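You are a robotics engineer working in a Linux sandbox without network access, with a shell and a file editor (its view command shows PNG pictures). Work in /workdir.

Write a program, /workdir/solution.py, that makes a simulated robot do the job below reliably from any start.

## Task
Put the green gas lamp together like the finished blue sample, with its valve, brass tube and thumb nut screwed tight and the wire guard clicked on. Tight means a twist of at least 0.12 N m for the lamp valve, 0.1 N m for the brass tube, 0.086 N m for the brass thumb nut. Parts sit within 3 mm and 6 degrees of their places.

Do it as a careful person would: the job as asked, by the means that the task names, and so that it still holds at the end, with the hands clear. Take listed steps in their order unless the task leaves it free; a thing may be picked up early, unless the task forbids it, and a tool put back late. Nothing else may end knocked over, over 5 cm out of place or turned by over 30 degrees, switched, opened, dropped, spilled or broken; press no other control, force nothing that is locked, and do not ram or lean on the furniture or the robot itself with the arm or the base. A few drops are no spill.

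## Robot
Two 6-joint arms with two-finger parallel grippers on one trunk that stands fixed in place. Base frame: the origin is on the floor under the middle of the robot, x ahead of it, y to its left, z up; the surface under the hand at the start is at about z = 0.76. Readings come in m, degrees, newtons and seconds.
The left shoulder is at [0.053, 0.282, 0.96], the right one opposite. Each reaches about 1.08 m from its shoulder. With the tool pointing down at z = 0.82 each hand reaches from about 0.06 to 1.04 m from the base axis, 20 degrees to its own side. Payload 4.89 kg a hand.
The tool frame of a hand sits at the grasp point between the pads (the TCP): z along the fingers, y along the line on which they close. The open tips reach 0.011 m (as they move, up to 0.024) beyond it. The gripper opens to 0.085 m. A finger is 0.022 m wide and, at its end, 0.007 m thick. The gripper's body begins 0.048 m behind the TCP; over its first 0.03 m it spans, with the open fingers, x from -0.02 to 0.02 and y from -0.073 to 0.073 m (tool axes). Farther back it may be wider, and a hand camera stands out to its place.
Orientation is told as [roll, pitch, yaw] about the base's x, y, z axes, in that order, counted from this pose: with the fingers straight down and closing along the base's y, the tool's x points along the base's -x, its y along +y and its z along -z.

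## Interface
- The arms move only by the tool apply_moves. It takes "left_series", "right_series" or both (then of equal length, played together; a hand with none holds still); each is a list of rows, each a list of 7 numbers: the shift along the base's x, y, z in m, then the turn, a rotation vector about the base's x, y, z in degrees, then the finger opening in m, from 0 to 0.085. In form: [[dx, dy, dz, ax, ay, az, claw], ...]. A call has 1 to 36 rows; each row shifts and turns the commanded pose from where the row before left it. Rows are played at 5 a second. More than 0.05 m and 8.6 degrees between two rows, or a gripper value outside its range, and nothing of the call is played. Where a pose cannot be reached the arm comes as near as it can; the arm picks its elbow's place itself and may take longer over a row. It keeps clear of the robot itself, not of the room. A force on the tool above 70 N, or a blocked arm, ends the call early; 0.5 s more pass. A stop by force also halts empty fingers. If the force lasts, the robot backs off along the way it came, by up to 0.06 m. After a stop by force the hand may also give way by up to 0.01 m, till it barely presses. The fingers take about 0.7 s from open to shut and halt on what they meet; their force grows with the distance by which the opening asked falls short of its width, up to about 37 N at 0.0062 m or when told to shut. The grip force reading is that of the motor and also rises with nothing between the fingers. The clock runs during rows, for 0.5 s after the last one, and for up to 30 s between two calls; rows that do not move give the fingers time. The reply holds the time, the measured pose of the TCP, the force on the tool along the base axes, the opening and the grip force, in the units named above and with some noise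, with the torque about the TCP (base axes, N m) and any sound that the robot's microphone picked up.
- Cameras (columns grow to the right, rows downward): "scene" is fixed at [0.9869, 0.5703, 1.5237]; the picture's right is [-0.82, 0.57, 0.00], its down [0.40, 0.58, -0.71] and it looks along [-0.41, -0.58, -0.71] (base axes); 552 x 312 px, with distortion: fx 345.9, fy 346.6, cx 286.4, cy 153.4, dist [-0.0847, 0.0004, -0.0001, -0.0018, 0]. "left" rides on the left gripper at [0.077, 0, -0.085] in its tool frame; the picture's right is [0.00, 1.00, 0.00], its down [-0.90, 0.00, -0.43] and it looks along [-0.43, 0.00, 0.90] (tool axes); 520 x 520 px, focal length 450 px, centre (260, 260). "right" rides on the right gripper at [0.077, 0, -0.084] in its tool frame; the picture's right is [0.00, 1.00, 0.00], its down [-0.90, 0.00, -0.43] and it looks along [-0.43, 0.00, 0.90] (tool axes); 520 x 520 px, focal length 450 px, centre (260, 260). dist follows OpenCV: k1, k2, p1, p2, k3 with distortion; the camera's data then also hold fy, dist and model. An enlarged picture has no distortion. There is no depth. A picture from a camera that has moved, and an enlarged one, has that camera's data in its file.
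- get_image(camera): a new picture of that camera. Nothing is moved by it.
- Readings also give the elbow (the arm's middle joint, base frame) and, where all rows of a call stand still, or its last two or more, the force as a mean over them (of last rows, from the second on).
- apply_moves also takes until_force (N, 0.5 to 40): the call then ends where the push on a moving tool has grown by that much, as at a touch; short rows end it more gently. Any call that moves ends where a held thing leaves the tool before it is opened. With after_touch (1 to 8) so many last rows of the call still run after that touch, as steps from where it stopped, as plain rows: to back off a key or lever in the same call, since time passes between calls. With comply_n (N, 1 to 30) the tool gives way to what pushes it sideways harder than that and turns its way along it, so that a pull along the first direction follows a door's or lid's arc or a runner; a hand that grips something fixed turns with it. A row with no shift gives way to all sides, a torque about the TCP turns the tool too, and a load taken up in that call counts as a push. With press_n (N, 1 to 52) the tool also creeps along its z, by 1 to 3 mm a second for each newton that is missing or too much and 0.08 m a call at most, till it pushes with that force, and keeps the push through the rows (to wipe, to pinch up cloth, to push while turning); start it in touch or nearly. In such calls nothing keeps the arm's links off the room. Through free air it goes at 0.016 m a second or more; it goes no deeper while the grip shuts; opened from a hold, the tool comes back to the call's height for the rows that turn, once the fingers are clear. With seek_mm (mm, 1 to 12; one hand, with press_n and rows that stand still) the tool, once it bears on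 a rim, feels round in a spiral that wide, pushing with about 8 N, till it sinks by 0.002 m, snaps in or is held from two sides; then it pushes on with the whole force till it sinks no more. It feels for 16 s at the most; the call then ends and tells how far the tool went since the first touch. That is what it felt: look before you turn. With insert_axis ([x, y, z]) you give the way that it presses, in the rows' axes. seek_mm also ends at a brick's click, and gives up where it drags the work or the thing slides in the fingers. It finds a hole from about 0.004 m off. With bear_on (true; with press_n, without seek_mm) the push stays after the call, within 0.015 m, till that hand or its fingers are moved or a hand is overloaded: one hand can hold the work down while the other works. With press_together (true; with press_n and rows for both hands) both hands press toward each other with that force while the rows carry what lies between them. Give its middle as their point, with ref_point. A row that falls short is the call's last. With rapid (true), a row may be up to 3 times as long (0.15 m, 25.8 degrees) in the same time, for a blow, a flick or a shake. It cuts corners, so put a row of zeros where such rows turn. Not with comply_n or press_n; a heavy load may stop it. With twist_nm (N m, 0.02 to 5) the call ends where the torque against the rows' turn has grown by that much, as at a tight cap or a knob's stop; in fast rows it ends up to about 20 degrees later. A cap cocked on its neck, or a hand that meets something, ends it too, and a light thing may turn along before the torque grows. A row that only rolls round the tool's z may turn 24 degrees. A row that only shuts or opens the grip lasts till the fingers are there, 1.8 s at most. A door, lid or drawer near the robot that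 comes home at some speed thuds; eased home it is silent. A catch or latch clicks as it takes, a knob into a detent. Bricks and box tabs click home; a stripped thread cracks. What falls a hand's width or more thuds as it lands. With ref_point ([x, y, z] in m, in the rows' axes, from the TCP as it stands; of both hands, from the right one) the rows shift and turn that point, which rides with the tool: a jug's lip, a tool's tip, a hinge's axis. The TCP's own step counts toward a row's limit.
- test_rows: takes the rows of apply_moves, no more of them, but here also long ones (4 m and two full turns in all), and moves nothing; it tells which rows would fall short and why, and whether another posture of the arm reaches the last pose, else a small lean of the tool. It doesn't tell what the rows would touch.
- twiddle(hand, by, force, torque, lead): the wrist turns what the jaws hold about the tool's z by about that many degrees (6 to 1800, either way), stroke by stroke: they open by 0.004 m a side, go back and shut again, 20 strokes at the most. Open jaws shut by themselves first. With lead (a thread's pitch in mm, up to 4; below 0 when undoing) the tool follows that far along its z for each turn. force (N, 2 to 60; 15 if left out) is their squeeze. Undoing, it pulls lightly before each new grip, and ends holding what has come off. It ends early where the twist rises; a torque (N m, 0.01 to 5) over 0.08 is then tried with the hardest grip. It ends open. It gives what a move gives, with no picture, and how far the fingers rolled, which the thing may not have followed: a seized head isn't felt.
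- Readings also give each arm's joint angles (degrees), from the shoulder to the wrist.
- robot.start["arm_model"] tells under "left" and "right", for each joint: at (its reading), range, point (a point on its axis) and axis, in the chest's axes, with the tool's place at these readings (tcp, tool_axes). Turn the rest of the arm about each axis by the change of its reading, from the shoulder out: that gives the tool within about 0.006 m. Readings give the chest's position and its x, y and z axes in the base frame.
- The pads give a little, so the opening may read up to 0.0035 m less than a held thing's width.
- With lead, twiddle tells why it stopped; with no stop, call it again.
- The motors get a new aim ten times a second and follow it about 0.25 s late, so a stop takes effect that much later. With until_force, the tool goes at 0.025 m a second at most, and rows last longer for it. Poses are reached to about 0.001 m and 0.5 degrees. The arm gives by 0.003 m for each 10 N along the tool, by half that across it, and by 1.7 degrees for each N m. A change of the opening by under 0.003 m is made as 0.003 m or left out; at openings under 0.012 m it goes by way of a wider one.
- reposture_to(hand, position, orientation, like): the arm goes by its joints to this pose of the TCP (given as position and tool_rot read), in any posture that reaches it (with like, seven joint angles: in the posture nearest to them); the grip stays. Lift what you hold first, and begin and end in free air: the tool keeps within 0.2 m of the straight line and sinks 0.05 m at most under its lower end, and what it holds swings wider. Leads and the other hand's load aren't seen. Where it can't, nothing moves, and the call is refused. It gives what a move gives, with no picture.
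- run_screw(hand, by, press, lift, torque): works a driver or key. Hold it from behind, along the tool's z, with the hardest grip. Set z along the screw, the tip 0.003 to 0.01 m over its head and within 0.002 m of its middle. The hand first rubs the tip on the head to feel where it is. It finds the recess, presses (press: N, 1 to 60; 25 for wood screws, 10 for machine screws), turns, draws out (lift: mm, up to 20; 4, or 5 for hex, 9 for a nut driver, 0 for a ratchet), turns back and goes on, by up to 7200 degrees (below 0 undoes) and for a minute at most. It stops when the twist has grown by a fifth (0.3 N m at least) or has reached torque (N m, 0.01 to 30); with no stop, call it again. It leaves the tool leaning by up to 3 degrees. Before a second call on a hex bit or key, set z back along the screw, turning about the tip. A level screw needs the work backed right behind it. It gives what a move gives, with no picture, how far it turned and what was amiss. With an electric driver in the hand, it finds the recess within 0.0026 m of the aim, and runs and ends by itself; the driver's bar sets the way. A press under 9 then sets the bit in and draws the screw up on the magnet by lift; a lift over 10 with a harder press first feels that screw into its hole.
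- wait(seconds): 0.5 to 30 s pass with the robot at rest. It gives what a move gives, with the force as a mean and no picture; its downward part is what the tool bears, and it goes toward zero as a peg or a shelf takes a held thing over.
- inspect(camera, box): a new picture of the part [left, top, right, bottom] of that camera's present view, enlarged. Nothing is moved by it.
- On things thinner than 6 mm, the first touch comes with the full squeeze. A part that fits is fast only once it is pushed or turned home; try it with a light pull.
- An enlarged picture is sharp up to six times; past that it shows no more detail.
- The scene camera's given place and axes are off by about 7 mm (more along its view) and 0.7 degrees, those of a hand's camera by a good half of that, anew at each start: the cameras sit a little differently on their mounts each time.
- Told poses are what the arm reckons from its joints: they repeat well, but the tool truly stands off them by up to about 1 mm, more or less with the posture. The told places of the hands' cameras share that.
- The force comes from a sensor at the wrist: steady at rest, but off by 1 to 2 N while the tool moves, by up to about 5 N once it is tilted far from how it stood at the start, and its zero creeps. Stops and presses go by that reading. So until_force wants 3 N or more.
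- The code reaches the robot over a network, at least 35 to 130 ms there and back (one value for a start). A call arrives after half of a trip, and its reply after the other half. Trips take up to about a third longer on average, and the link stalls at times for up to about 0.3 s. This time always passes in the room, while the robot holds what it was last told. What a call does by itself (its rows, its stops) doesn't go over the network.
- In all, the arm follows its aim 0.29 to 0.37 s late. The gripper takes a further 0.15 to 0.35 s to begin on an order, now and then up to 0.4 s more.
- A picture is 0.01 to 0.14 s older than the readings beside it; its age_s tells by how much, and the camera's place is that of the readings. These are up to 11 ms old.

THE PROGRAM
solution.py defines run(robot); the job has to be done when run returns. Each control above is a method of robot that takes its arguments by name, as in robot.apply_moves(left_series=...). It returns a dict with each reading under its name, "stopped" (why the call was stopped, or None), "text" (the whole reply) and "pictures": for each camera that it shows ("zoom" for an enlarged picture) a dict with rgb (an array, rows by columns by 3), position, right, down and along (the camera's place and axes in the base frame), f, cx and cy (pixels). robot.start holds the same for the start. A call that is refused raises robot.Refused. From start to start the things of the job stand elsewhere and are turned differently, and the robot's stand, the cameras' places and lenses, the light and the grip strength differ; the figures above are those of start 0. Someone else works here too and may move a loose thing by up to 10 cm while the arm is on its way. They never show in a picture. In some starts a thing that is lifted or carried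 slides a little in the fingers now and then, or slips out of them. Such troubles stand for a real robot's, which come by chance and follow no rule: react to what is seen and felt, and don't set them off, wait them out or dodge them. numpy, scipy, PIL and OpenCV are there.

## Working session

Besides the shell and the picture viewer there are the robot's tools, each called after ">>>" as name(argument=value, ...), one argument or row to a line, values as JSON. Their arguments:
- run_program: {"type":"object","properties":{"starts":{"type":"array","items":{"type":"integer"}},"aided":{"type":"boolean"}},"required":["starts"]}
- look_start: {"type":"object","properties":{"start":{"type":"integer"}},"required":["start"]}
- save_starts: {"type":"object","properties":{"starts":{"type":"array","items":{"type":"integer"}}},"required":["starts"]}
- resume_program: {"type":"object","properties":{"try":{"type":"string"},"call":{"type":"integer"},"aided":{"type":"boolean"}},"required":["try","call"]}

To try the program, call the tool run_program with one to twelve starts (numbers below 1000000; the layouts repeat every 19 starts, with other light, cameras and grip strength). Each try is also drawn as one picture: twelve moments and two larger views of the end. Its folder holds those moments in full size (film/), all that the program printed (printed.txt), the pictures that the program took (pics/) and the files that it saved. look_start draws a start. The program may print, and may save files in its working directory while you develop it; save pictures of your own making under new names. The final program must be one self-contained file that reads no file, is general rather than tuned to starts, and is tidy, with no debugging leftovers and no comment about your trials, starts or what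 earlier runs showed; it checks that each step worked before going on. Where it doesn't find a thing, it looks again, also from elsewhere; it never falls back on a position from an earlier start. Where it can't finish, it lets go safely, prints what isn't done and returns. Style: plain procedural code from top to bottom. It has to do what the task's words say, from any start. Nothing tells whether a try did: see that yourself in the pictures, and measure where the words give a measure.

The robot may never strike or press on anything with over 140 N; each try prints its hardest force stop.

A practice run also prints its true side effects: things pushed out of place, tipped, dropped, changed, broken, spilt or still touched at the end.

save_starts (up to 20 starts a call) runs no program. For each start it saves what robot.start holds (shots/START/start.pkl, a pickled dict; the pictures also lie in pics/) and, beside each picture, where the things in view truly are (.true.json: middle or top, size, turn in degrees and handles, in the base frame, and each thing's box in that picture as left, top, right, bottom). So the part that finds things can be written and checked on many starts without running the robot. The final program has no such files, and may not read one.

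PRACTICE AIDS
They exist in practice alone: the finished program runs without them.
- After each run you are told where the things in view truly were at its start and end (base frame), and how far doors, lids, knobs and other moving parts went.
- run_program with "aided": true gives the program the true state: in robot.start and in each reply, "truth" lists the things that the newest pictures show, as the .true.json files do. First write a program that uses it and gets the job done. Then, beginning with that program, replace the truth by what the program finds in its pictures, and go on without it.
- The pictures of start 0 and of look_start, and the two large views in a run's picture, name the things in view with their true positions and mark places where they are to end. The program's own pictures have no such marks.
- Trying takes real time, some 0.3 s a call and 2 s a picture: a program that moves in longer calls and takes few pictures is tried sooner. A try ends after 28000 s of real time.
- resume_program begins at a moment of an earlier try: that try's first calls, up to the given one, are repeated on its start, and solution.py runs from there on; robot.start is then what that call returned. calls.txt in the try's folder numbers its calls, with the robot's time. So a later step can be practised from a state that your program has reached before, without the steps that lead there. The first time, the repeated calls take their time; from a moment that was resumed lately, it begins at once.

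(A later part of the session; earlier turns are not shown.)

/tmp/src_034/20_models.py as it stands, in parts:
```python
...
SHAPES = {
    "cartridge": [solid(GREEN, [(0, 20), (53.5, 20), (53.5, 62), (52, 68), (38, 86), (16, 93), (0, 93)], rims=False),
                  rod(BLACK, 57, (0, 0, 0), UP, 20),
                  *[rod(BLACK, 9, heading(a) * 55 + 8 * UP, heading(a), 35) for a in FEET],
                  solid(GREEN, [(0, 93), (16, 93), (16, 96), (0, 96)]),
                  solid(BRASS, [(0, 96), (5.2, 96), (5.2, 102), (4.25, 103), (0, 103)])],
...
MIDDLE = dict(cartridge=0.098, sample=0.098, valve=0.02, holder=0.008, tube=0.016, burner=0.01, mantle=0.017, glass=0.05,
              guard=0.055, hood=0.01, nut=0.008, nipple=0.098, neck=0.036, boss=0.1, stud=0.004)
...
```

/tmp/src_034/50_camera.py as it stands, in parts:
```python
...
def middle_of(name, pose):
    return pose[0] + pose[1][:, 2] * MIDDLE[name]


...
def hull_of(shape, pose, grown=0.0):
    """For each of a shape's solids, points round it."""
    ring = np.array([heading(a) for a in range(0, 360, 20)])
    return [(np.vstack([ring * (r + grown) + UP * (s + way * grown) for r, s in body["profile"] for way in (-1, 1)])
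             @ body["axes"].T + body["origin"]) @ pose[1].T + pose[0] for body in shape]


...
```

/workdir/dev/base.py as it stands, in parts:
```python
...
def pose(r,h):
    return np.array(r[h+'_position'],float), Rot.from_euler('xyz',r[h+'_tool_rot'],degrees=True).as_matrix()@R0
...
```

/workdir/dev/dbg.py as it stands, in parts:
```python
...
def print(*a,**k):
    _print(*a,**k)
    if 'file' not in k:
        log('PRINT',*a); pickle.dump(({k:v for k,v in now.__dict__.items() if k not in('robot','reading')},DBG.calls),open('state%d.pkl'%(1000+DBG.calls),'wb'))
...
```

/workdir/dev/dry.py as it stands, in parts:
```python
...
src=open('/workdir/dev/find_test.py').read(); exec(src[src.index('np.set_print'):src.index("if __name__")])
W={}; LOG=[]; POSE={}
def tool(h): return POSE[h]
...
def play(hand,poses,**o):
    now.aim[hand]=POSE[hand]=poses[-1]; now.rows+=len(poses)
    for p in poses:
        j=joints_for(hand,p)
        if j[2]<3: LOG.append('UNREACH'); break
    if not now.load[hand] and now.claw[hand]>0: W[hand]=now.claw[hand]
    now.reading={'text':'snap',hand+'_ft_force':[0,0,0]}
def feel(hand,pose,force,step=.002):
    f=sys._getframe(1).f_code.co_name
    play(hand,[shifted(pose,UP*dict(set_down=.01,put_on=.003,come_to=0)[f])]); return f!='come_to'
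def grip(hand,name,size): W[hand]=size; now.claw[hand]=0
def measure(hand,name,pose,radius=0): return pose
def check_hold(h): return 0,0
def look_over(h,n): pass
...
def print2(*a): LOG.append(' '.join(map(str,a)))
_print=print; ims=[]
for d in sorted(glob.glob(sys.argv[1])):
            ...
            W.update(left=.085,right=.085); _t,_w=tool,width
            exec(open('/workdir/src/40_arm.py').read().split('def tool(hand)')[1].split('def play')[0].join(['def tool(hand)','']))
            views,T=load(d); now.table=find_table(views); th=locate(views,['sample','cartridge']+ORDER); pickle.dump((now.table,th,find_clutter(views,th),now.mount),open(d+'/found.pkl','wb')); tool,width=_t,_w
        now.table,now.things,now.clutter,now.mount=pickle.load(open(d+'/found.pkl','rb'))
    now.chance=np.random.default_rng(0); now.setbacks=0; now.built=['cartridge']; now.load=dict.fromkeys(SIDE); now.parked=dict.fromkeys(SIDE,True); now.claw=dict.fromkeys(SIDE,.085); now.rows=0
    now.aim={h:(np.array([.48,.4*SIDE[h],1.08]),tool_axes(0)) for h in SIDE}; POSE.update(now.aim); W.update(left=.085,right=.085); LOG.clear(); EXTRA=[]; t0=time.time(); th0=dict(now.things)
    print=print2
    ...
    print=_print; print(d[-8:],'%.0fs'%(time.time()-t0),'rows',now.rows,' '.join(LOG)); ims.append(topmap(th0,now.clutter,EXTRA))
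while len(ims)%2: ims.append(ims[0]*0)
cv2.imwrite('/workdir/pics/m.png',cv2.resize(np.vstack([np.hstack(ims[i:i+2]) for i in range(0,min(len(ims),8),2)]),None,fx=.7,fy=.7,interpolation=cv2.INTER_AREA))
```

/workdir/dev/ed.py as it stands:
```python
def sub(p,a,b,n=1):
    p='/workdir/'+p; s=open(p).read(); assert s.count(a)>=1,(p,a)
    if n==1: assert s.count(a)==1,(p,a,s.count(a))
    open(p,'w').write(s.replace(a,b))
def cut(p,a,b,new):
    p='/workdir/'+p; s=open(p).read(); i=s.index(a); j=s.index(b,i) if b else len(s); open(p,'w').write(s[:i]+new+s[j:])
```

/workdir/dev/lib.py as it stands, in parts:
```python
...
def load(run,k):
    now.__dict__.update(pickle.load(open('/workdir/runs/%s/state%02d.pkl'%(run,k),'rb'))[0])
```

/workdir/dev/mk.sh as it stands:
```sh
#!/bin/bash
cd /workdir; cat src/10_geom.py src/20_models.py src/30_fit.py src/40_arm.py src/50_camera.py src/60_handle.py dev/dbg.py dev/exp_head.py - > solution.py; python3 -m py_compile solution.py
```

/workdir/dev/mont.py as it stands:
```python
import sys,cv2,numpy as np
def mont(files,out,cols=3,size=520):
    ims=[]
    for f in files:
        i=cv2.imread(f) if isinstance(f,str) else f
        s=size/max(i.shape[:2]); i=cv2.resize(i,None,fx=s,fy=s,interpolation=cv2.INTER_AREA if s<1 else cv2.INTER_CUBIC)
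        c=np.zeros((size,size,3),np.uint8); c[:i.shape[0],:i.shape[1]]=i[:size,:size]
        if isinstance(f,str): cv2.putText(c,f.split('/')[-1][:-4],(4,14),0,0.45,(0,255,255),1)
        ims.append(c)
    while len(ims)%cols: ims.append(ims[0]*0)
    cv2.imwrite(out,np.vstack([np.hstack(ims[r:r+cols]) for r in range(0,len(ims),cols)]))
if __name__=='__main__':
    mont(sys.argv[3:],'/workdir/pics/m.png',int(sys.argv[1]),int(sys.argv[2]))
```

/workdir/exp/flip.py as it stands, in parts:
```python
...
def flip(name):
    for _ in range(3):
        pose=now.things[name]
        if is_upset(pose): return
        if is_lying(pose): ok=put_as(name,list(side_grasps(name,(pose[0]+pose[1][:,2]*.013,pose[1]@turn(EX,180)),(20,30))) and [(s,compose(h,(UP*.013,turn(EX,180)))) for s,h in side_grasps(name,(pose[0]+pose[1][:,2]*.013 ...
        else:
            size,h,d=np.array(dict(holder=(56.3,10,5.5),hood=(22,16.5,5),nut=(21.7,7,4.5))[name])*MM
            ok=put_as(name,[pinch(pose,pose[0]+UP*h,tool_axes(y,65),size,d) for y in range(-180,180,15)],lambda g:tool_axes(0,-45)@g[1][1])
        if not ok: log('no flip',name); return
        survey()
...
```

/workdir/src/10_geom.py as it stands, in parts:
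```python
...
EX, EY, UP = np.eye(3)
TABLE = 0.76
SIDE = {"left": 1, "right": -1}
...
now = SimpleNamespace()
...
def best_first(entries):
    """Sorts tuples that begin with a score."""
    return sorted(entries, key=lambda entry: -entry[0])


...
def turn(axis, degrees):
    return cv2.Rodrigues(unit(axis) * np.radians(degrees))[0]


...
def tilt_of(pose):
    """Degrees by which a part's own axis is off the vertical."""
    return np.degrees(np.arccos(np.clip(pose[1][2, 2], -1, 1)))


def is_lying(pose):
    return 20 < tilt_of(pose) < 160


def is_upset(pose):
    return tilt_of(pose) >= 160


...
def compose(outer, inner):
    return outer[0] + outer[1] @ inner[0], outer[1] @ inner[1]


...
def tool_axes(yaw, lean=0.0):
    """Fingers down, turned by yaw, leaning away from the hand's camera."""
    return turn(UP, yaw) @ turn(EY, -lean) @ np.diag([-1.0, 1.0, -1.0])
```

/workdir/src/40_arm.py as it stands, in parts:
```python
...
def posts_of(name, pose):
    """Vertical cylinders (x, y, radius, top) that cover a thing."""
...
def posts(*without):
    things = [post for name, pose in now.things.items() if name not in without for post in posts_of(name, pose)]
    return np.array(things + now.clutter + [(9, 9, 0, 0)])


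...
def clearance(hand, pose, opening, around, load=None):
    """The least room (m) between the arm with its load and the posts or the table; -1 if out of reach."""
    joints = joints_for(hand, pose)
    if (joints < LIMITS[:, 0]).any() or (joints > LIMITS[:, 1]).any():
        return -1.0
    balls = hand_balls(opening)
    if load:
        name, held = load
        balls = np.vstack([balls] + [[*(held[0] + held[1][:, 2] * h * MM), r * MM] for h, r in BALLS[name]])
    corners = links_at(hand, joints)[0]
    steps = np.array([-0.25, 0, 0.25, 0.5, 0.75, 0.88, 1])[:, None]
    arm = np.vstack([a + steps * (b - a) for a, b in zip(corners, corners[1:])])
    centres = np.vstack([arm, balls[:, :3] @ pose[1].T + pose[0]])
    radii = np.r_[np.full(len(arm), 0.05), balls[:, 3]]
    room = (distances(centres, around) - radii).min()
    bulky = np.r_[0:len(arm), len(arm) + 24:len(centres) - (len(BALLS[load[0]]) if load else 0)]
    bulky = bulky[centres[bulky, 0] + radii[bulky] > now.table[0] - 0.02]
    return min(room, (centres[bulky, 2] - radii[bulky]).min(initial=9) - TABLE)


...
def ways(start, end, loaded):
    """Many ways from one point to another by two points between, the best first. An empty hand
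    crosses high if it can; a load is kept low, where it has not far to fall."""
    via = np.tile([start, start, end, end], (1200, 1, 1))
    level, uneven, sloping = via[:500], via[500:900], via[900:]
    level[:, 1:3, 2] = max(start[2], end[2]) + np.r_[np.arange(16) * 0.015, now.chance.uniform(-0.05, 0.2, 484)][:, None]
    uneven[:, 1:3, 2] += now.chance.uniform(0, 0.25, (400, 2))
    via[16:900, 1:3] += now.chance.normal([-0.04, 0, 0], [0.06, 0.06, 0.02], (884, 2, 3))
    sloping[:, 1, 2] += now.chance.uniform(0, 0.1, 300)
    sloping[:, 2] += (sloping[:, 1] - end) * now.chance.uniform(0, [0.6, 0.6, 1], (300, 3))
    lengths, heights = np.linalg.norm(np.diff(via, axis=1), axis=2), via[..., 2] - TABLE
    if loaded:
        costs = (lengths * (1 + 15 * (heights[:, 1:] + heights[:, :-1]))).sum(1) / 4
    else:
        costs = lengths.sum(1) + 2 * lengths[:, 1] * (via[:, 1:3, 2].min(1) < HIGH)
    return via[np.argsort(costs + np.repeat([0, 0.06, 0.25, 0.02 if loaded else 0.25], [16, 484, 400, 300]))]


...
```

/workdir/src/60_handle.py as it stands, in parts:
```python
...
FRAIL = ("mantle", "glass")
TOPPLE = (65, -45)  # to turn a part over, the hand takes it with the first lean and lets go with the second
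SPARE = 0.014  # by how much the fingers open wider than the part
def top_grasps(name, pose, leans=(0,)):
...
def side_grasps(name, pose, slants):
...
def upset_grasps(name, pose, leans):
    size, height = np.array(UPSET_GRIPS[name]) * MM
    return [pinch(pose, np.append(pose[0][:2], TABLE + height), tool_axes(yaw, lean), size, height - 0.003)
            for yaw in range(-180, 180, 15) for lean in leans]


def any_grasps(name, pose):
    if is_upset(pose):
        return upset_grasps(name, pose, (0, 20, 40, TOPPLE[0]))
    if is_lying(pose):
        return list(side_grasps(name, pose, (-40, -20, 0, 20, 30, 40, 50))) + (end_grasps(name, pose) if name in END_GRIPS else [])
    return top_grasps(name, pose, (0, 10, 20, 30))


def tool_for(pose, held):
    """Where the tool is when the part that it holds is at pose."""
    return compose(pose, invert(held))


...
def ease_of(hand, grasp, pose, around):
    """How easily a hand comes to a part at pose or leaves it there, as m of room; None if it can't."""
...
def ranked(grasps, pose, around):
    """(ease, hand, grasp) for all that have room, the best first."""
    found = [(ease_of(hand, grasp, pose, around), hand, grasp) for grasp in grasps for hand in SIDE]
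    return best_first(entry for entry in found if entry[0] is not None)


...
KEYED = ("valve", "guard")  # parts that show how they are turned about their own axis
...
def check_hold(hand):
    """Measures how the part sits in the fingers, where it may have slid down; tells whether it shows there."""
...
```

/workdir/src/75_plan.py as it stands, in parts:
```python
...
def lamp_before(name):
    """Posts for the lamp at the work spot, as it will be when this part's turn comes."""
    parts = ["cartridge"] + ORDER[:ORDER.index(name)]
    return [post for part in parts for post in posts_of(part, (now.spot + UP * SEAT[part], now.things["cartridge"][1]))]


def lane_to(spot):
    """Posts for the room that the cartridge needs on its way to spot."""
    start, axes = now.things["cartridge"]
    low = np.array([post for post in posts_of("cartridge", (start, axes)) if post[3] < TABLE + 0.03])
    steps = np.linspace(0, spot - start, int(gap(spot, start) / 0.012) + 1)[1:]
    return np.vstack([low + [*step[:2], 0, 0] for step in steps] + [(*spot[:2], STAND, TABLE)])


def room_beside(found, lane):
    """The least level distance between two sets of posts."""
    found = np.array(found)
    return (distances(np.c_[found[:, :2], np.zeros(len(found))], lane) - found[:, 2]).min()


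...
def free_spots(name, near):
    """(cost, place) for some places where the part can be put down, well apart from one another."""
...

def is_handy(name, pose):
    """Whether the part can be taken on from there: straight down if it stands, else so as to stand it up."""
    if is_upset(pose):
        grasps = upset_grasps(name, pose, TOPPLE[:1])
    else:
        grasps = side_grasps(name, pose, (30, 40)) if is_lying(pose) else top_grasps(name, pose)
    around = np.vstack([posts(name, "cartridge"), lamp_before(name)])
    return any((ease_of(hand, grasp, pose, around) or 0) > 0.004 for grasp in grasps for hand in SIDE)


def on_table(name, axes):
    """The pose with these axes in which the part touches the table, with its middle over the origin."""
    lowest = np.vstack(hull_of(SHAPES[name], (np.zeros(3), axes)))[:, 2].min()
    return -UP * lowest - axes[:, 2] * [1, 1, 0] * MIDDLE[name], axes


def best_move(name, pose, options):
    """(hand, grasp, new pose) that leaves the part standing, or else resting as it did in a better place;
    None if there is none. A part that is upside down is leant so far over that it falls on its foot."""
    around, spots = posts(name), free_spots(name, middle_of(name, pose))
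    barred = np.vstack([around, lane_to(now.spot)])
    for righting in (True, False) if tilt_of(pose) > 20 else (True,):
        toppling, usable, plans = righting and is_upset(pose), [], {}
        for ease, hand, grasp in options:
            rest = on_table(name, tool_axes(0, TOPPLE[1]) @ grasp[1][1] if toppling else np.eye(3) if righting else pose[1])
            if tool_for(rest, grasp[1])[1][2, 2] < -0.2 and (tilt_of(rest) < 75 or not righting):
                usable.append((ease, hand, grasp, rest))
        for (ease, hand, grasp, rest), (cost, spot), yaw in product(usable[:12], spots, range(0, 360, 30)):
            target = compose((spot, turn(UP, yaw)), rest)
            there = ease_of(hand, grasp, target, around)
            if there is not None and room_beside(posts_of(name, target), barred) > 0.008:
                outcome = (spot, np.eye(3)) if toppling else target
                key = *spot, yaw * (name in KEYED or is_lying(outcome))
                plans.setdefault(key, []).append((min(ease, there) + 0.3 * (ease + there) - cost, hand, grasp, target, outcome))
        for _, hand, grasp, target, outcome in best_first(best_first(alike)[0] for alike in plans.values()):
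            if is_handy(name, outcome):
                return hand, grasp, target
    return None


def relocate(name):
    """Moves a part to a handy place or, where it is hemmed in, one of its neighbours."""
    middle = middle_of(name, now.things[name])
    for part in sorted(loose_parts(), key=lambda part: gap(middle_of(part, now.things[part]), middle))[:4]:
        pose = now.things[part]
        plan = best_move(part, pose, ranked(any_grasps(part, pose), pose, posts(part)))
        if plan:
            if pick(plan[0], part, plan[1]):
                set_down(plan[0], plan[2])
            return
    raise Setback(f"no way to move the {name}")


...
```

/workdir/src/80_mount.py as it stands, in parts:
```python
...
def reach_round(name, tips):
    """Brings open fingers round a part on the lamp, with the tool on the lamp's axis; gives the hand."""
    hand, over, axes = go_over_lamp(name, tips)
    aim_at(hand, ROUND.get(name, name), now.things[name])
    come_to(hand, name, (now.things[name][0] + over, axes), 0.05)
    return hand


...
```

View /workdir/pics/m.png

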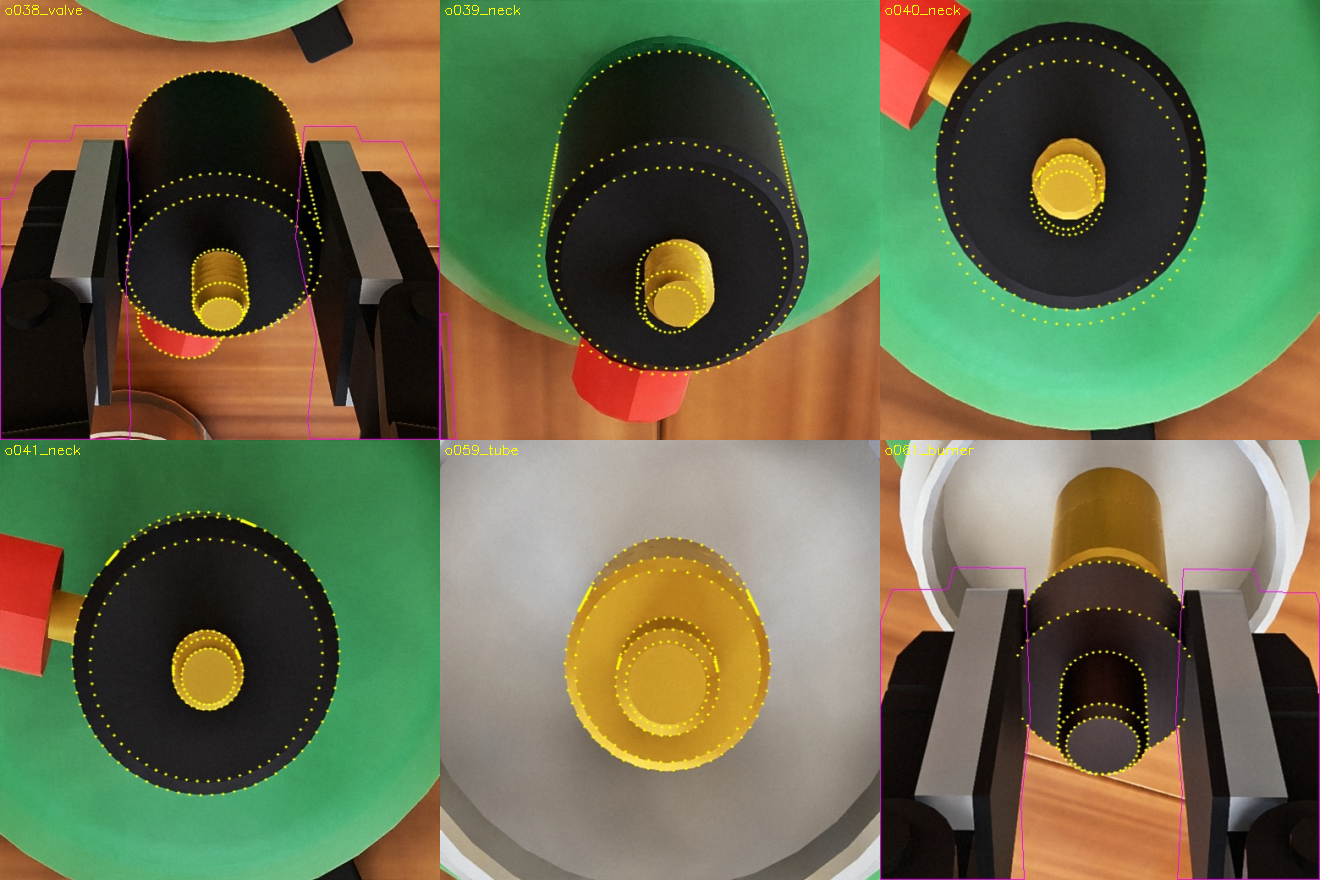

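```bash
cd /workdir && python3 dev/mont.py 2 400 runs/035_start46/o024_holder.jpg runs/035_start46/o025_holder.jpg runs/035_start52/o030_nut.jpg runs/035_start52/o031_nut.jpg && echo ok
```

```text
ok
```

View /workdir/pics/m.png

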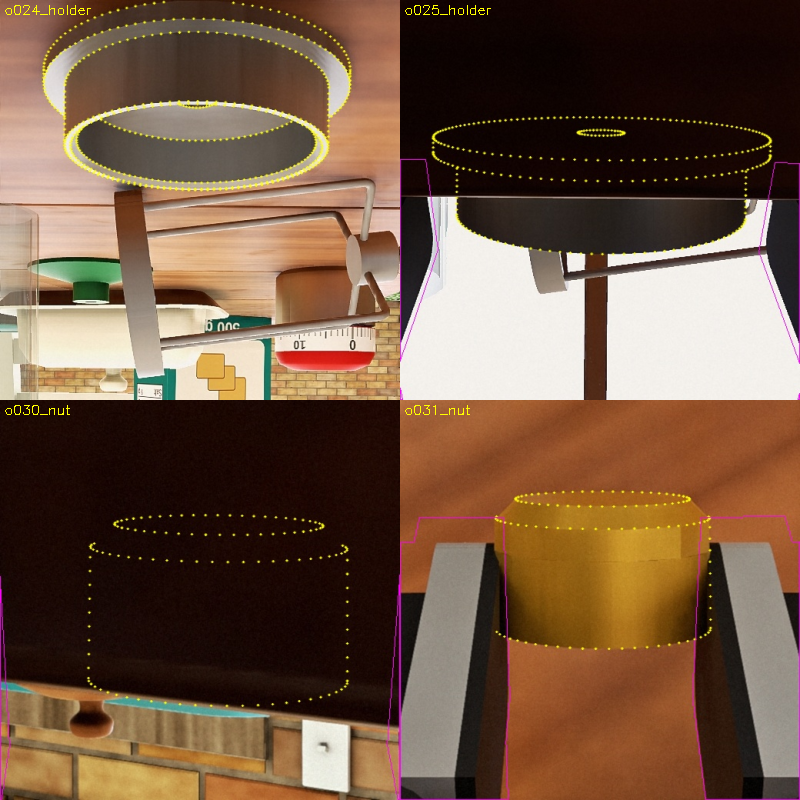

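```bash
cd /workdir && PYTHONPATH=dev python3 - <<'E'
from ed import *
sub('src/60_handle.py','TOPPLE = (65, -45)','TOPPLE = (-65, 45)')
sub('src/60_handle.py','(0, 20, 40, TOPPLE[0])','(20, 0, -20, -40, TOPPLE[0])')
sub('src/10_geom.py','"""Fingers down, turned by yaw, leaning away from the hand\'s camera."""','"""Fingers down, turned by yaw, and leaning so that the hand\'s camera comes lower."""')
sub('src/40_arm.py','''    bulky = bulky[centres[bulky, 0] + radii[bulky] > now.table[0] - 0.02]
    return min(room, (centres[bulky, 2] - radii[bulky]).min(initial=9) - TABLE)''','''    return min(room, (centres[bulky, 2] - radii[bulky]).min() - TABLE)''')
sub('exp/flip.py','tool_axes(y,65)','tool_axes(y,-65)')
sub('exp/flip.py','tool_axes(0,-45)','tool_axes(0,45)')
sub('dev/dry.py','''def check_hold(h): return 0,0''','''def check_hold(h): return True
def shows_at(h,n,p): return True
def tighten(n): reach_round(n,.02)
def click_on(): reach_round('guard',.086)
def holds(h): return True''')
sub('dev/dry.py',"dict(set_down=.01,put_on=.003,come_to=0)","dict(set_down=.012,put_on=.008,come_to=0)")
sub('dev/dry.py',"now.rows=0\n","now.rows=0; now.offered=None; now.sounds=[]; now.proud=0\n")
sub('dev/dry.py',"    now.aim[hand]=POSE[hand]=poses[-1]; now.rows+=len(poses)\n","""    if now.load[hand] and now.load[hand][0]!='cartridge':
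        for a,b in zip([now.aim[hand]]+poses,poses): H.append((np.linalg.norm(a[0]-b[0]),compose(b,now.load[hand][1])[0][2]-TABLE))
    now.aim[hand]=POSE[hand]=poses[-1]; now.rows+=len(poses)
""")
sub('dev/dry.py',"W={}; LOG=[]","H=[]; W={}; LOG=[]")
sub('dev/dry.py',"while len(ims)%2","H=np.array(H); print('carried %.1f m, of it over 8 cm: %.1f m'%(H[:,0].sum(),H[H[:,1]>.08,0].sum()))\nwhile len(ims)%2")
E
python3 dev/dry.py 'runs/034_start*' 2>&1 | cut -c1-330
```

```text
_start38 9s rows 1383 l:guard(L38)>(0.81,0.21) r:hood(0)>(0.72,-0.36) l:cartridge(0)>(0.75,0.02) | | r:valve(L30)>(0.68,-0.48) r:tube(L40)>(0.71,-0.24)
_start39 11s rows 1590 l:tube(L40)>(0.69,0.16) r:mantle(0)>(0.71,-0.35) l:nut(0)>(0.87,0.15) r:cartridge(20)>(0.73,-0.05) | | r:valve(L0)>(0.79,-0.38)L r:valve(L50)>(0.80,-0.39) l:holder(10)>(0.90,0.25) l:guard(L37)>(0.75,0.33)
_start41 8s rows 1230 r:cartridge(0)>(0.75,-0.02) | | r:valve(L40)>(0.69,-0.39) r:tube(L30)>(0.68,-0.32) l:guard(L37)>(0.75,0.30)
_start44 9s rows 1389 r:mantle(0)>(0.71,-0.24) r:cartridge(10)>(0.75,-0.02) | | r:valve(L30)>(0.71,-0.39) r:tube(L0)>(0.88,-0.17)L r:tube(L30)>(0.77,-0.32) l:guard(L27)>(0.78,0.27)
_start46 8s rows 1304 r:cartridge(10)>(0.75,-0.02) | | r:valve(L40)>(0.71,-0.23) r:tube(L30)>(0.77,-0.29) l:guard(L37)>(0.78,0.22) l:hood(20)>(0.89,0.15)
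_start47 30s rows 1811 l:guard(L38)>(0.66,0.16) l:cartridge(10)>(0.76,0.00) | | r:valve(L0)>(0.73,-0.41)L r:valve(L0)>(0.73,-0.41)L r:valve(L0)>(0.73,-0.41)L r:valve(L0)>(0.73,-0.41)L r:valve(L0)>(0.73,-0.41)L r:valve(L0)>(0.73,-0.41)L r:valve(L0)>(0.73,-0.41)L r:valve(L0)>(0.73,-0.41)L Setback: the valve doesn't come to stand w
_start50 12s rows 1362 l:mantle(0)>(0.90,0.21) | | r:valve(L0)>(0.72,-0.44)L r:valve(L40)>(0.74,-0.44) r:tube(L40)>(0.66,-0.24) l:guard(L28)>(0.71,0.30)
_start52 12s rows 1244 | | r:valve(L30)>(0.66,-0.39) l:holder(10)>(0.84,0.28) r:tube(L40)>(0.71,-0.21) l:guard(L37)>(0.69,0.31)
_start55 11s rows 1484 l:glass(0)>(0.87,0.25) r:cartridge(10)>(0.76,0.00) | | r:valve(L0)>(0.72,-0.36)L r:valve(L50)>(0.72,-0.38) r:tube(L30)>(0.66,-0.14) l:guard(L37)>(0.74,0.30)
_start56 7s rows 1591 r:valve(L40)>(0.75,-0.44) l:tube(L20)>(0.77,0.18) r:glass(0)>(0.74,-0.21) l:guard(L13)>(0.68,0.24)L r:cartridge(10)>(0.76,0.00) | | l:guard(L27)>(0.75,0.22) l:hood(20)>(0.89,0.16)
carried 55.7 m, of it over 8 cm: 36.4 m
```

```bash
cd /workdir && PYTHONPATH=dev python3 - <<'E'
from ed import *
cut('src/75_plan.py','def is_handy','def relocate','''def on_table(name, axes):
    """The pose with these axes in which the part touches the table, with its middle over the origin."""
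    lowest = np.vstack(hull_of(SHAPES[name], (np.zeros(3), axes)))[:, 2].min()
    return -UP * lowest - axes[:, 2] * [1, 1, 0] * MIDDLE[name], axes


def moves_of(name, pose, options, righting):
    """(hand, grasp, where the part is let go, how it then rests), the best first. If righting, it comes to
    stand; one that is upside down is leant so far over that it falls on its foot. Else it rests as it did."""
    around, toppling, usable, plans = posts(name), righting and is_upset(pose), [], {}
    barred = np.vstack([around, lane_to(now.spot)])
    for ease, hand, grasp in options:
        rest = on_table(name, tool_axes(0, TOPPLE[1]) @ grasp[1][1] if toppling else np.eye(3) if righting else pose[1])
        if tool_for(rest, grasp[1])[1][2, 2] < -0.2 and (tilt_of(rest) < 75 or not righting):
            usable.append((ease, hand, grasp, rest))
    spots = free_spots(name, middle_of(name, pose)) if usable else []
    for (ease, hand, grasp, rest), (cost, spot), yaw in product(usable[:12], spots, range(0, 360, 30)):
        target = compose((spot, turn(UP, yaw)), rest)
        there = ease_of(hand, grasp, target, around)
        if there is not None and room_beside(posts_of(name, target), barred) > 0.008:
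            outcome = (spot, np.eye(3)) if toppling else target
            kind = *spot, yaw * (name in KEYED or is_lying(outcome))
            plans.setdefault(kind, []).append((min(ease, there) + 0.3 * (ease + there) - cost, hand, grasp, target, outcome))
    return [plan[1:] for plan in best_first(best_first(alike)[0] for alike in plans.values())]


def is_handy(name, pose):
    """Whether the part can be taken on from there when its turn comes: straight down, or to be stood up."""
    around = np.vstack([posts(name, "cartridge"), lamp_before(name)])
    if tilt_of(pose) < 20:
        return any((ease_of(hand, grasp, pose, around) or 0) > 0.004 for grasp in top_grasps(name, pose) for hand in SIDE)
    grasps = upset_grasps(name, pose, TOPPLE[:1]) if is_upset(pose) else side_grasps(name, pose, (30, 40, 50))
    options = [option for option in ranked(grasps, pose, around) if option[0] > 0.004]
    return any(is_handy(name, outcome) for *_, outcome in moves_of(name, pose, options[:3], True))


def best_move(name, pose, options):
    """(hand, grasp, where to let go) that leaves the part standing, or else resting in a better place; None if there is none."""
    for righting in (True, False) if tilt_of(pose) > 20 else (True,):
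        for hand, grasp, target, outcome in moves_of(name, pose, options, righting):
            if is_handy(name, outcome):
                return hand, grasp, target
    return None


''')
E
python3 dev/dry.py 'runs/034_start47' 2>&1 | cut -c1-630
```

```text
_start47 11s rows 1410 l:guard(L38)>(0.66,0.16) l:cartridge(10)>(0.76,0.00) | | r:valve(L0)>(0.73,-0.42)L r:valve(L30)>(0.75,-0.41) r:tube(L30)>(0.72,-0.21) r:burner(20)>(0.72,-0.21)
carried 5.5 m, of it over 8 cm: 3.5 m
```

```bash
cd /workdir && sed 's#^_print=print; ims=\[\]#_route=route\ndef route(h,s,e,o,load):\n    legs=_route(h,s,e,o,load)\n    if load: _print("  ",load[0],*[((p-UP*TABLE)*1000).round().astype(int) for p in [s[0]]+[l[-1][0] for l in legs]],sum(map(len,legs)))\n    return legs\n_print=print; ims=[]#' dev/dry.py > /tmp/dry2.py && python3 /tmp/dry2.py 'runs/034_start4[46]' 2>&1 | cut -c1-200
```

```text
   mantle [680 -41  59] [680 -41  73] [ 692 -140   72] [ 705 -245   64] 14
   valve [ 772 -182   57] [ 772 -182   81] [ 717 -386   74] [ 707 -408   58] 22
   valve [ 705 -395   64] [ 745 -377  149] [738  -8 193] [785  22 151] 25
   holder [690 109  55] [690 109  99] [792  62 171] [798   8 179] 15
   tube [ 873 -187   56] [ 873 -187   61] [ 869 -186   61] [ 869 -186   61] 18
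   tube [ 864 -191   59] [ 761 -213   96] [ 748 -277   91] [ 765 -341   60] 31
   tube [ 765 -320   67] [ 739 -208  178] [748 -18 230] [792  15 191] 21
   burner [ 806 -249   57] [ 806 -249   57] [803 -92 180] [802  -1 210] 16
   mantle [ 705 -245   59] [ 705 -245   74] [801 -81 181] [802  -1 224] 17
   glass [677 235  95] [677 235  97] [744 108 134] [778  28 283] 20
   guard [746 299  61] [746 299  71] [767 273 139] [769 265 140] 26
   guard [780 265 140] [780 265 146] [779 148 194] [778  28 336] 21
   hood [915 132  66] [915 132  80] [828  66 239] [778  28 297] 19
   nut [ 701 -139   57] [ 707 -109  278] [690  -4 284] [731  32 289] 28
_start44 9s rows 1387 r:mantle(0)>(0.71,-0.24) r:cartridge(10)>(0.75,-0.02) | | r:valve(L30)>(0.71,-0.39) r:tube(L0)>(0.88,-0.17)L r:tube(L30)>(0.77,-0.32) l:guard(L27)>(0.78,0.27)
   valve [ 748 -241   56] [ 748 -241   60] [ 700 -242   60] [ 700 -242   60] 24
   valve [ 705 -230   64] [ 664 -204  152] [747  27 179] [785  22 151] 20
   holder [700 186  55] [660 218  96] [786  63 182] [798   8 179] 18
   tube [ 761 -337   59] [ 761 -337   60] [ 755 -308   60] [ 755 -308   60] 33
   tube [ 765 -290   67] [ 847 -185  199] [775  16 214] [792  15 191] 22
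   burner [ 650 -138   57] [ 712 -144  224] [798 -55 222] [802  -1 210] 19
   mantle [ 812 -221   59] [ 812 -221   70] [807 -59 197] [802  -1 224] 16
   glass [818  97  95] [818  97 105] [788  50 229] [778  28 283] 19
   guard [788 270  60] [788 270 103] [774 225 142] [769 220 143] 24
   guard [780 220 140] [780 220 142] [778 104 204] [778  28 336] 20
   hood [952 124  68] [952 124  73] [881 146  73] [881 146  73] 8
   hood [885 145  66] [885 145  69] [802  66 258] [778  28 297] 18
   nut [ 713 -362   57] [ 678 -335  236] [685 -39 305] [731  32 289] 30
_start46 8s rows 1304 r:cartridge(10)>(0.75,-0.02) | | r:valve(L40)>(0.71,-0.23) r:tube(L30)>(0.77,-0.29) l:guard(L37)>(0.78,0.22) l:hood(20)>(0.89,0.15)
carried 10.2 m, of it over 8 cm: 6.8 m
```

```bash
cd /workdir && PYTHONPATH=dev python3 - <<'E'
from ed import *
cut('src/40_arm.py','    via = np.tile([start, start, end, end], (1200','    lengths, heights =','''    via = np.tile([start, start, end, end], (1800, 1, 1))
    level, uneven, sloping = via[:500], via[500:900], via[900:]
    level[:, 1:3, 2] = max(start[2], end[2]) + np.r_[np.arange(16) * 0.015, now.chance.uniform(-0.05, 0.2, 484)][:, None]
    uneven[:, 1:3, 2] += now.chance.uniform(0, 0.25, (400, 2))
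    via[16:900, 1:3] += now.chance.normal([-0.04, 0, 0], [0.06, 0.06, 0.02], (884, 2, 3))
    sloping[:, 1] += (end - start) * now.chance.uniform(-0.4, 0.9, (900, 1)).clip(0) * [1, 1, 0]
    sloping[:, 1] += now.chance.uniform([-0.05, -0.03, 0], [0.03, 0.03, 0.08], (900, 3))
    sloping[:, 2] += (sloping[:, 1] - end) * now.chance.uniform([0, 0, -0.4], [0.8, 0.8, 1], (900, 3)).clip(0)
''')
sub('src/40_arm.py','[16, 484, 400, 300]','[16, 484, 400, 900]')
E
python3 /tmp/dry2.py 'runs/034_start4[46]' 2>&1 | cut -c1-200
```

```text
   mantle [680 -41  59] [ 656 -177   63] [ 702 -244   63] [ 705 -245   64] 14
   valve [ 772 -182   57] [ 766 -278   81] [ 716 -315   75] [ 707 -408   58] 27
   valve [ 705 -395   64] [ 666 -380  160] [818  -1 156] [785  22 151] 27
   holder [690 109  55] [733 106 125] [786  59 179] [798   8 179] 17
   tube [ 873 -187   56] [ 873 -187   61] [ 869 -186   61] [ 869 -186   61] 18
   tube [ 864 -191   59] [ 786 -185   75] [ 745 -275   94] [ 765 -341   60] 31
   tube [ 765 -320   67] [ 798 -257  172] [825  16 200] [792  15 191] 23
   burner [ 806 -249   57] [ 830 -147   57] [813 -28 210] [802  -1 210] 18
   mantle [ 705 -245   59] [ 772 -131  114] [792 -79 205] [802  -1 224] 18
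   glass [677 235  95] [700 186 100] [765  73 212] [778  28 283] 19
   guard [746 299  61] [769 268 136] [769 267 138] [769 265 140] 29
   guard [780 265 140] [778 193 160] [778 135 204] [778  28 336] 22
   hood [915 132  66] [857  85 138] [814  44 272] [778  28 297] 21
   nut [ 701 -139   57] [ 701 -139  304] [731  32 304] [731  32 289] 27
_start44 14s rows 1403 r:mantle(0)>(0.71,-0.24) r:cartridge(10)>(0.75,-0.02) | | r:valve(L30)>(0.71,-0.39) r:tube(L0)>(0.88,-0.17)L r:tube(L30)>(0.77,-0.32) l:guard(L27)>(0.78,0.27)
   valve [ 748 -241   56] [ 748 -241   60] [ 700 -242   60] [ 700 -242   60] 24
   valve [ 705 -230   64] [ 705 -230  182] [785  22 182] [785  22 151] 21
   holder [700 186  55] [686 134 107] [774  54 179] [798   8 179] 16
   tube [ 761 -337   59] [ 761 -337   60] [ 755 -308   60] [ 755 -308   60] 33
   tube [ 765 -290   67] [ 815 -212  199] [815 -72 231] [792  15 191] 20
   burner [ 650 -138   57] [ 644 -155   58] [786 -96 210] [802  -1 210] 17
   mantle [ 812 -221   59] [819 -92 130] [816 -39 193] [802  -1 224] 16
   glass [818  97  95] [811  89 116] [785  44 245] [778  28 283] 18
   guard [788 270  60] [774 230 114] [771 223 128] [769 220 143] 25
   guard [780 220 140] [776 154 179] [777  79 270] [778  28 336] 20
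   hood [952 124  68] [952 124  73] [881 146  73] [881 146  73] 8
   hood [885 145  66] [843 102 107] [797  51 279] [778  28 297] 19
   nut [ 713 -362   57] [ 681 -274   90] [687 -33 353] [731  32 289] 27
_start46 12s rows 1300 r:cartridge(10)>(0.75,-0.02) | | r:valve(L40)>(0.71,-0.23) r:tube(L30)>(0.77,-0.29) l:guard(L37)>(0.78,0.22) l:hood(20)>(0.89,0.15)
carried 10.2 m, of it over 8 cm: 6.7 m
```

```bash
cd /workdir; python3 dev/build.py dbg extra=exp/flip.py
```

```text
1903 lines
```

>>> run_program(
  starts=[38,46,55],
  aided=true,
)

```text
start 38: the program ran to its end; ended at 874 s after 293 calls; force stops 0; side effects: none; picture: runs/036_start38/film.png
truly, at the start (base frame, m): green gas cartridge middle [0.842, 0.012, 0.811], turned 178.0 degrees; glass holder middle [0.653, 0.234, 0.767], turned -90.0 degrees; clay burner middle [0.632, -0.292, 0.77], turned -97.0 degrees; gas mantle middle [0.704, -0.155, 0.776], turned -31.0 degrees; lamp glass middle [0.764, 0.315, 0.799], turned -119.0 degrees; green lamp hood middle [0.665, -0.021, 0.771], turned -115.0 degrees; lamp valve middle [0.748, -0.246, 0.774], turned -83.0 degrees; brass tube middle [0.679, -0.218, 0.768], turned 172.0 degrees; wire guard middle [0.677, 0.117, 0.786], turned 82.0 degrees; brass thumb nut middle [0.751, -0.129, 0.766], turned 2.0 degrees; finished blue gas lamp middle [0.86, -0.19, 0.887], turned -90.0 degrees
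truly, at the end (base frame, m): green gas cartridge middle [0.749, 0.003, 0.811], turned 178.0 degrees; glass holder middle [0.634, 0.23, 0.767], turned -56.0 degrees; lamp glass middle [0.764, 0.315, 0.799], turned -119.0 degrees; green lamp hood middle [0.744, -0.382, 0.771], turned -148.0 degrees; wire guard middle [0.81, 0.204, 0.817], turned 180.0 degrees; finished blue gas lamp middle [0.86, -0.19, 0.887], turned -90.0 degrees; pepper mill middle [1.02, -0.15, 0.85], turned 90.0 degrees; salt shaker middle [1.04, -0.07, 0.804], turned 90.0 degrees
truly, parts that move: dial turns from 0 (shut) to 355 (open) degrees: 0 at the start, 0 to 0 on the way, 0 at the end
holder stood up
Setback: the hood doesn't show where it was.
hood stood up

start 46: the program ran to its end; ended at 711 s after 214 calls; force stops 0; side effects: none; picture: runs/036_start46/film.png
truly, at the start (base frame, m): green gas cartridge middle [0.81, -0.06, 0.811], turned 46.0 degrees; glass holder middle [0.698, 0.186, 0.767], turned 85.0 degrees; clay burner middle [0.651, -0.137, 0.77], turned -29.0 degrees; gas mantle middle [0.81, -0.22, 0.776], turned 69.0 degrees; lamp glass middle [0.818, 0.098, 0.799], turned 156.0 degrees; green lamp hood middle [0.957, 0.124, 0.771], turned 165.0 degrees; lamp valve middle [0.749, -0.238, 0.774], turned -47.0 degrees; brass tube middle [0.758, -0.329, 0.768], turned -78.0 degrees; wire guard middle [0.786, 0.219, 0.786], turned 88.0 degrees; brass thumb nut middle [0.712, -0.362, 0.766], turned 28.0 degrees; finished blue gas lamp middle [0.91, -0.34, 0.887], turned -90.0 degrees
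truly, at the end (base frame, m): green gas cartridge middle [0.739, -0.009, 0.811], turned 46.0 degrees; glass holder middle [0.698, 0.186, 0.767], turned 85.0 degrees; clay burner middle [0.714, -0.187, 0.77], turned -46.0 degrees; gas mantle middle [0.81, -0.22, 0.776], turned 69.0 degrees; lamp glass middle [0.818, 0.098, 0.799], turned 156.0 degrees; green lamp hood middle [0.957, 0.124, 0.771], turned 165.0 degrees; lamp valve middle [0.749, -0.238, 0.774], turned -47.0 degrees; brass tube middle [0.758, -0.329, 0.768], turned -78.0 degrees; wire guard middle [0.786, 0.219, 0.786], turned 88.0 degrees; brass thumb nut middle [0.712, -0.362, 0.766], turned 28.0 degrees
truly, parts that move: dial turns from 0 (shut) to 355 (open) degrees: 0 at the start, 0 to 0 on the way, 0 at the end
Setback: the right camera's pictures of the burner don't agree.
Setback: the right hand fell 210 mm short.
Setback: the right hand fell 141 mm short.
Setback: the right hand fell 196 mm short.
Setback: the right hand fell 137 mm short.
Setback: the right hand fell 162 mm short.
Setback: the right hand fell 128 mm short.
gave up too many setbacks

start 55: the program ran to its end; ended at 1058 s after 337 calls; force stops 0; side effects: none; picture: runs/036_start55/film.png
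truly, at the start (base frame, m): green gas cartridge middle [0.873, -0.02, 0.811], turned -63.0 degrees; glass holder middle [0.654, 0.144, 0.767], turned -3.0 degrees; clay burner middle [0.647, 0.001, 0.77], turned -77.0 degrees; gas mantle middle [0.633, 0.05, 0.776], turned 165.0 degrees; lamp glass middle [0.711, -0.024, 0.799], turned -20.0 degrees; green lamp hood middle [0.776, 0.154, 0.771], turned 179.0 degrees; lamp valve middle [0.723, -0.14, 0.774], turned 33.0 degrees; brass tube middle [0.648, -0.119, 0.768], turned 97.0 degrees; wire guard middle [0.74, 0.297, 0.786], turned -67.0 degrees; brass thumb nut middle [0.669, -0.278, 0.766], turned -99.0 degrees; finished blue gas lamp middle [0.86, -0.24, 0.887], turned -90.0 degrees; dial middle [0.92, 0.37, 0.808], turned to 0.0 degrees (shut 0.0, open 355.0); kitchen timer middle [0.92, 0.37, 0.777], turned -110.0 degrees
truly, at the end (base frame, m): green gas cartridge middle [0.774, 0.007, 0.811], turned -63.0 degrees; glass holder middle [0.655, 0.144, 0.767], turned -3.0 degrees; clay burner middle [0.647, 0.001, 0.77], turned -77.0 degrees; gas mantle middle [0.633, 0.05, 0.776], turned 165.0 degrees; lamp glass middle [0.826, 0.175, 0.799], turned -20.0 degrees; green lamp hood middle [0.691, -0.395, 0.771], turned 143.0 degrees; lamp valve middle [0.723, -0.14, 0.774], turned 33.0 degrees; brass tube middle [0.648, -0.119, 0.768], turned 97.0 degrees; wire guard middle [0.74, 0.297, 0.786], turned -67.0 degrees; brass thumb nut middle [0.681, -0.275, 0.771], turned -88.0 degrees; dial middle [0.92, 0.37, 0.808], turned to 0.0 degrees (shut 0.0, open 355.0)
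truly, parts that move: dial turns from 0 (shut) to 355 (open) degrees: 0 at the start, 0 to 0 on the way, 0 at the end
Setback: the fingers met something on their way to the table.
Setback: the right hand fell 77 mm short.
Setback: the right hand fell 189 mm short.
Setback: the right hand fell 162 mm short.
holder stood up
hood stood up
```

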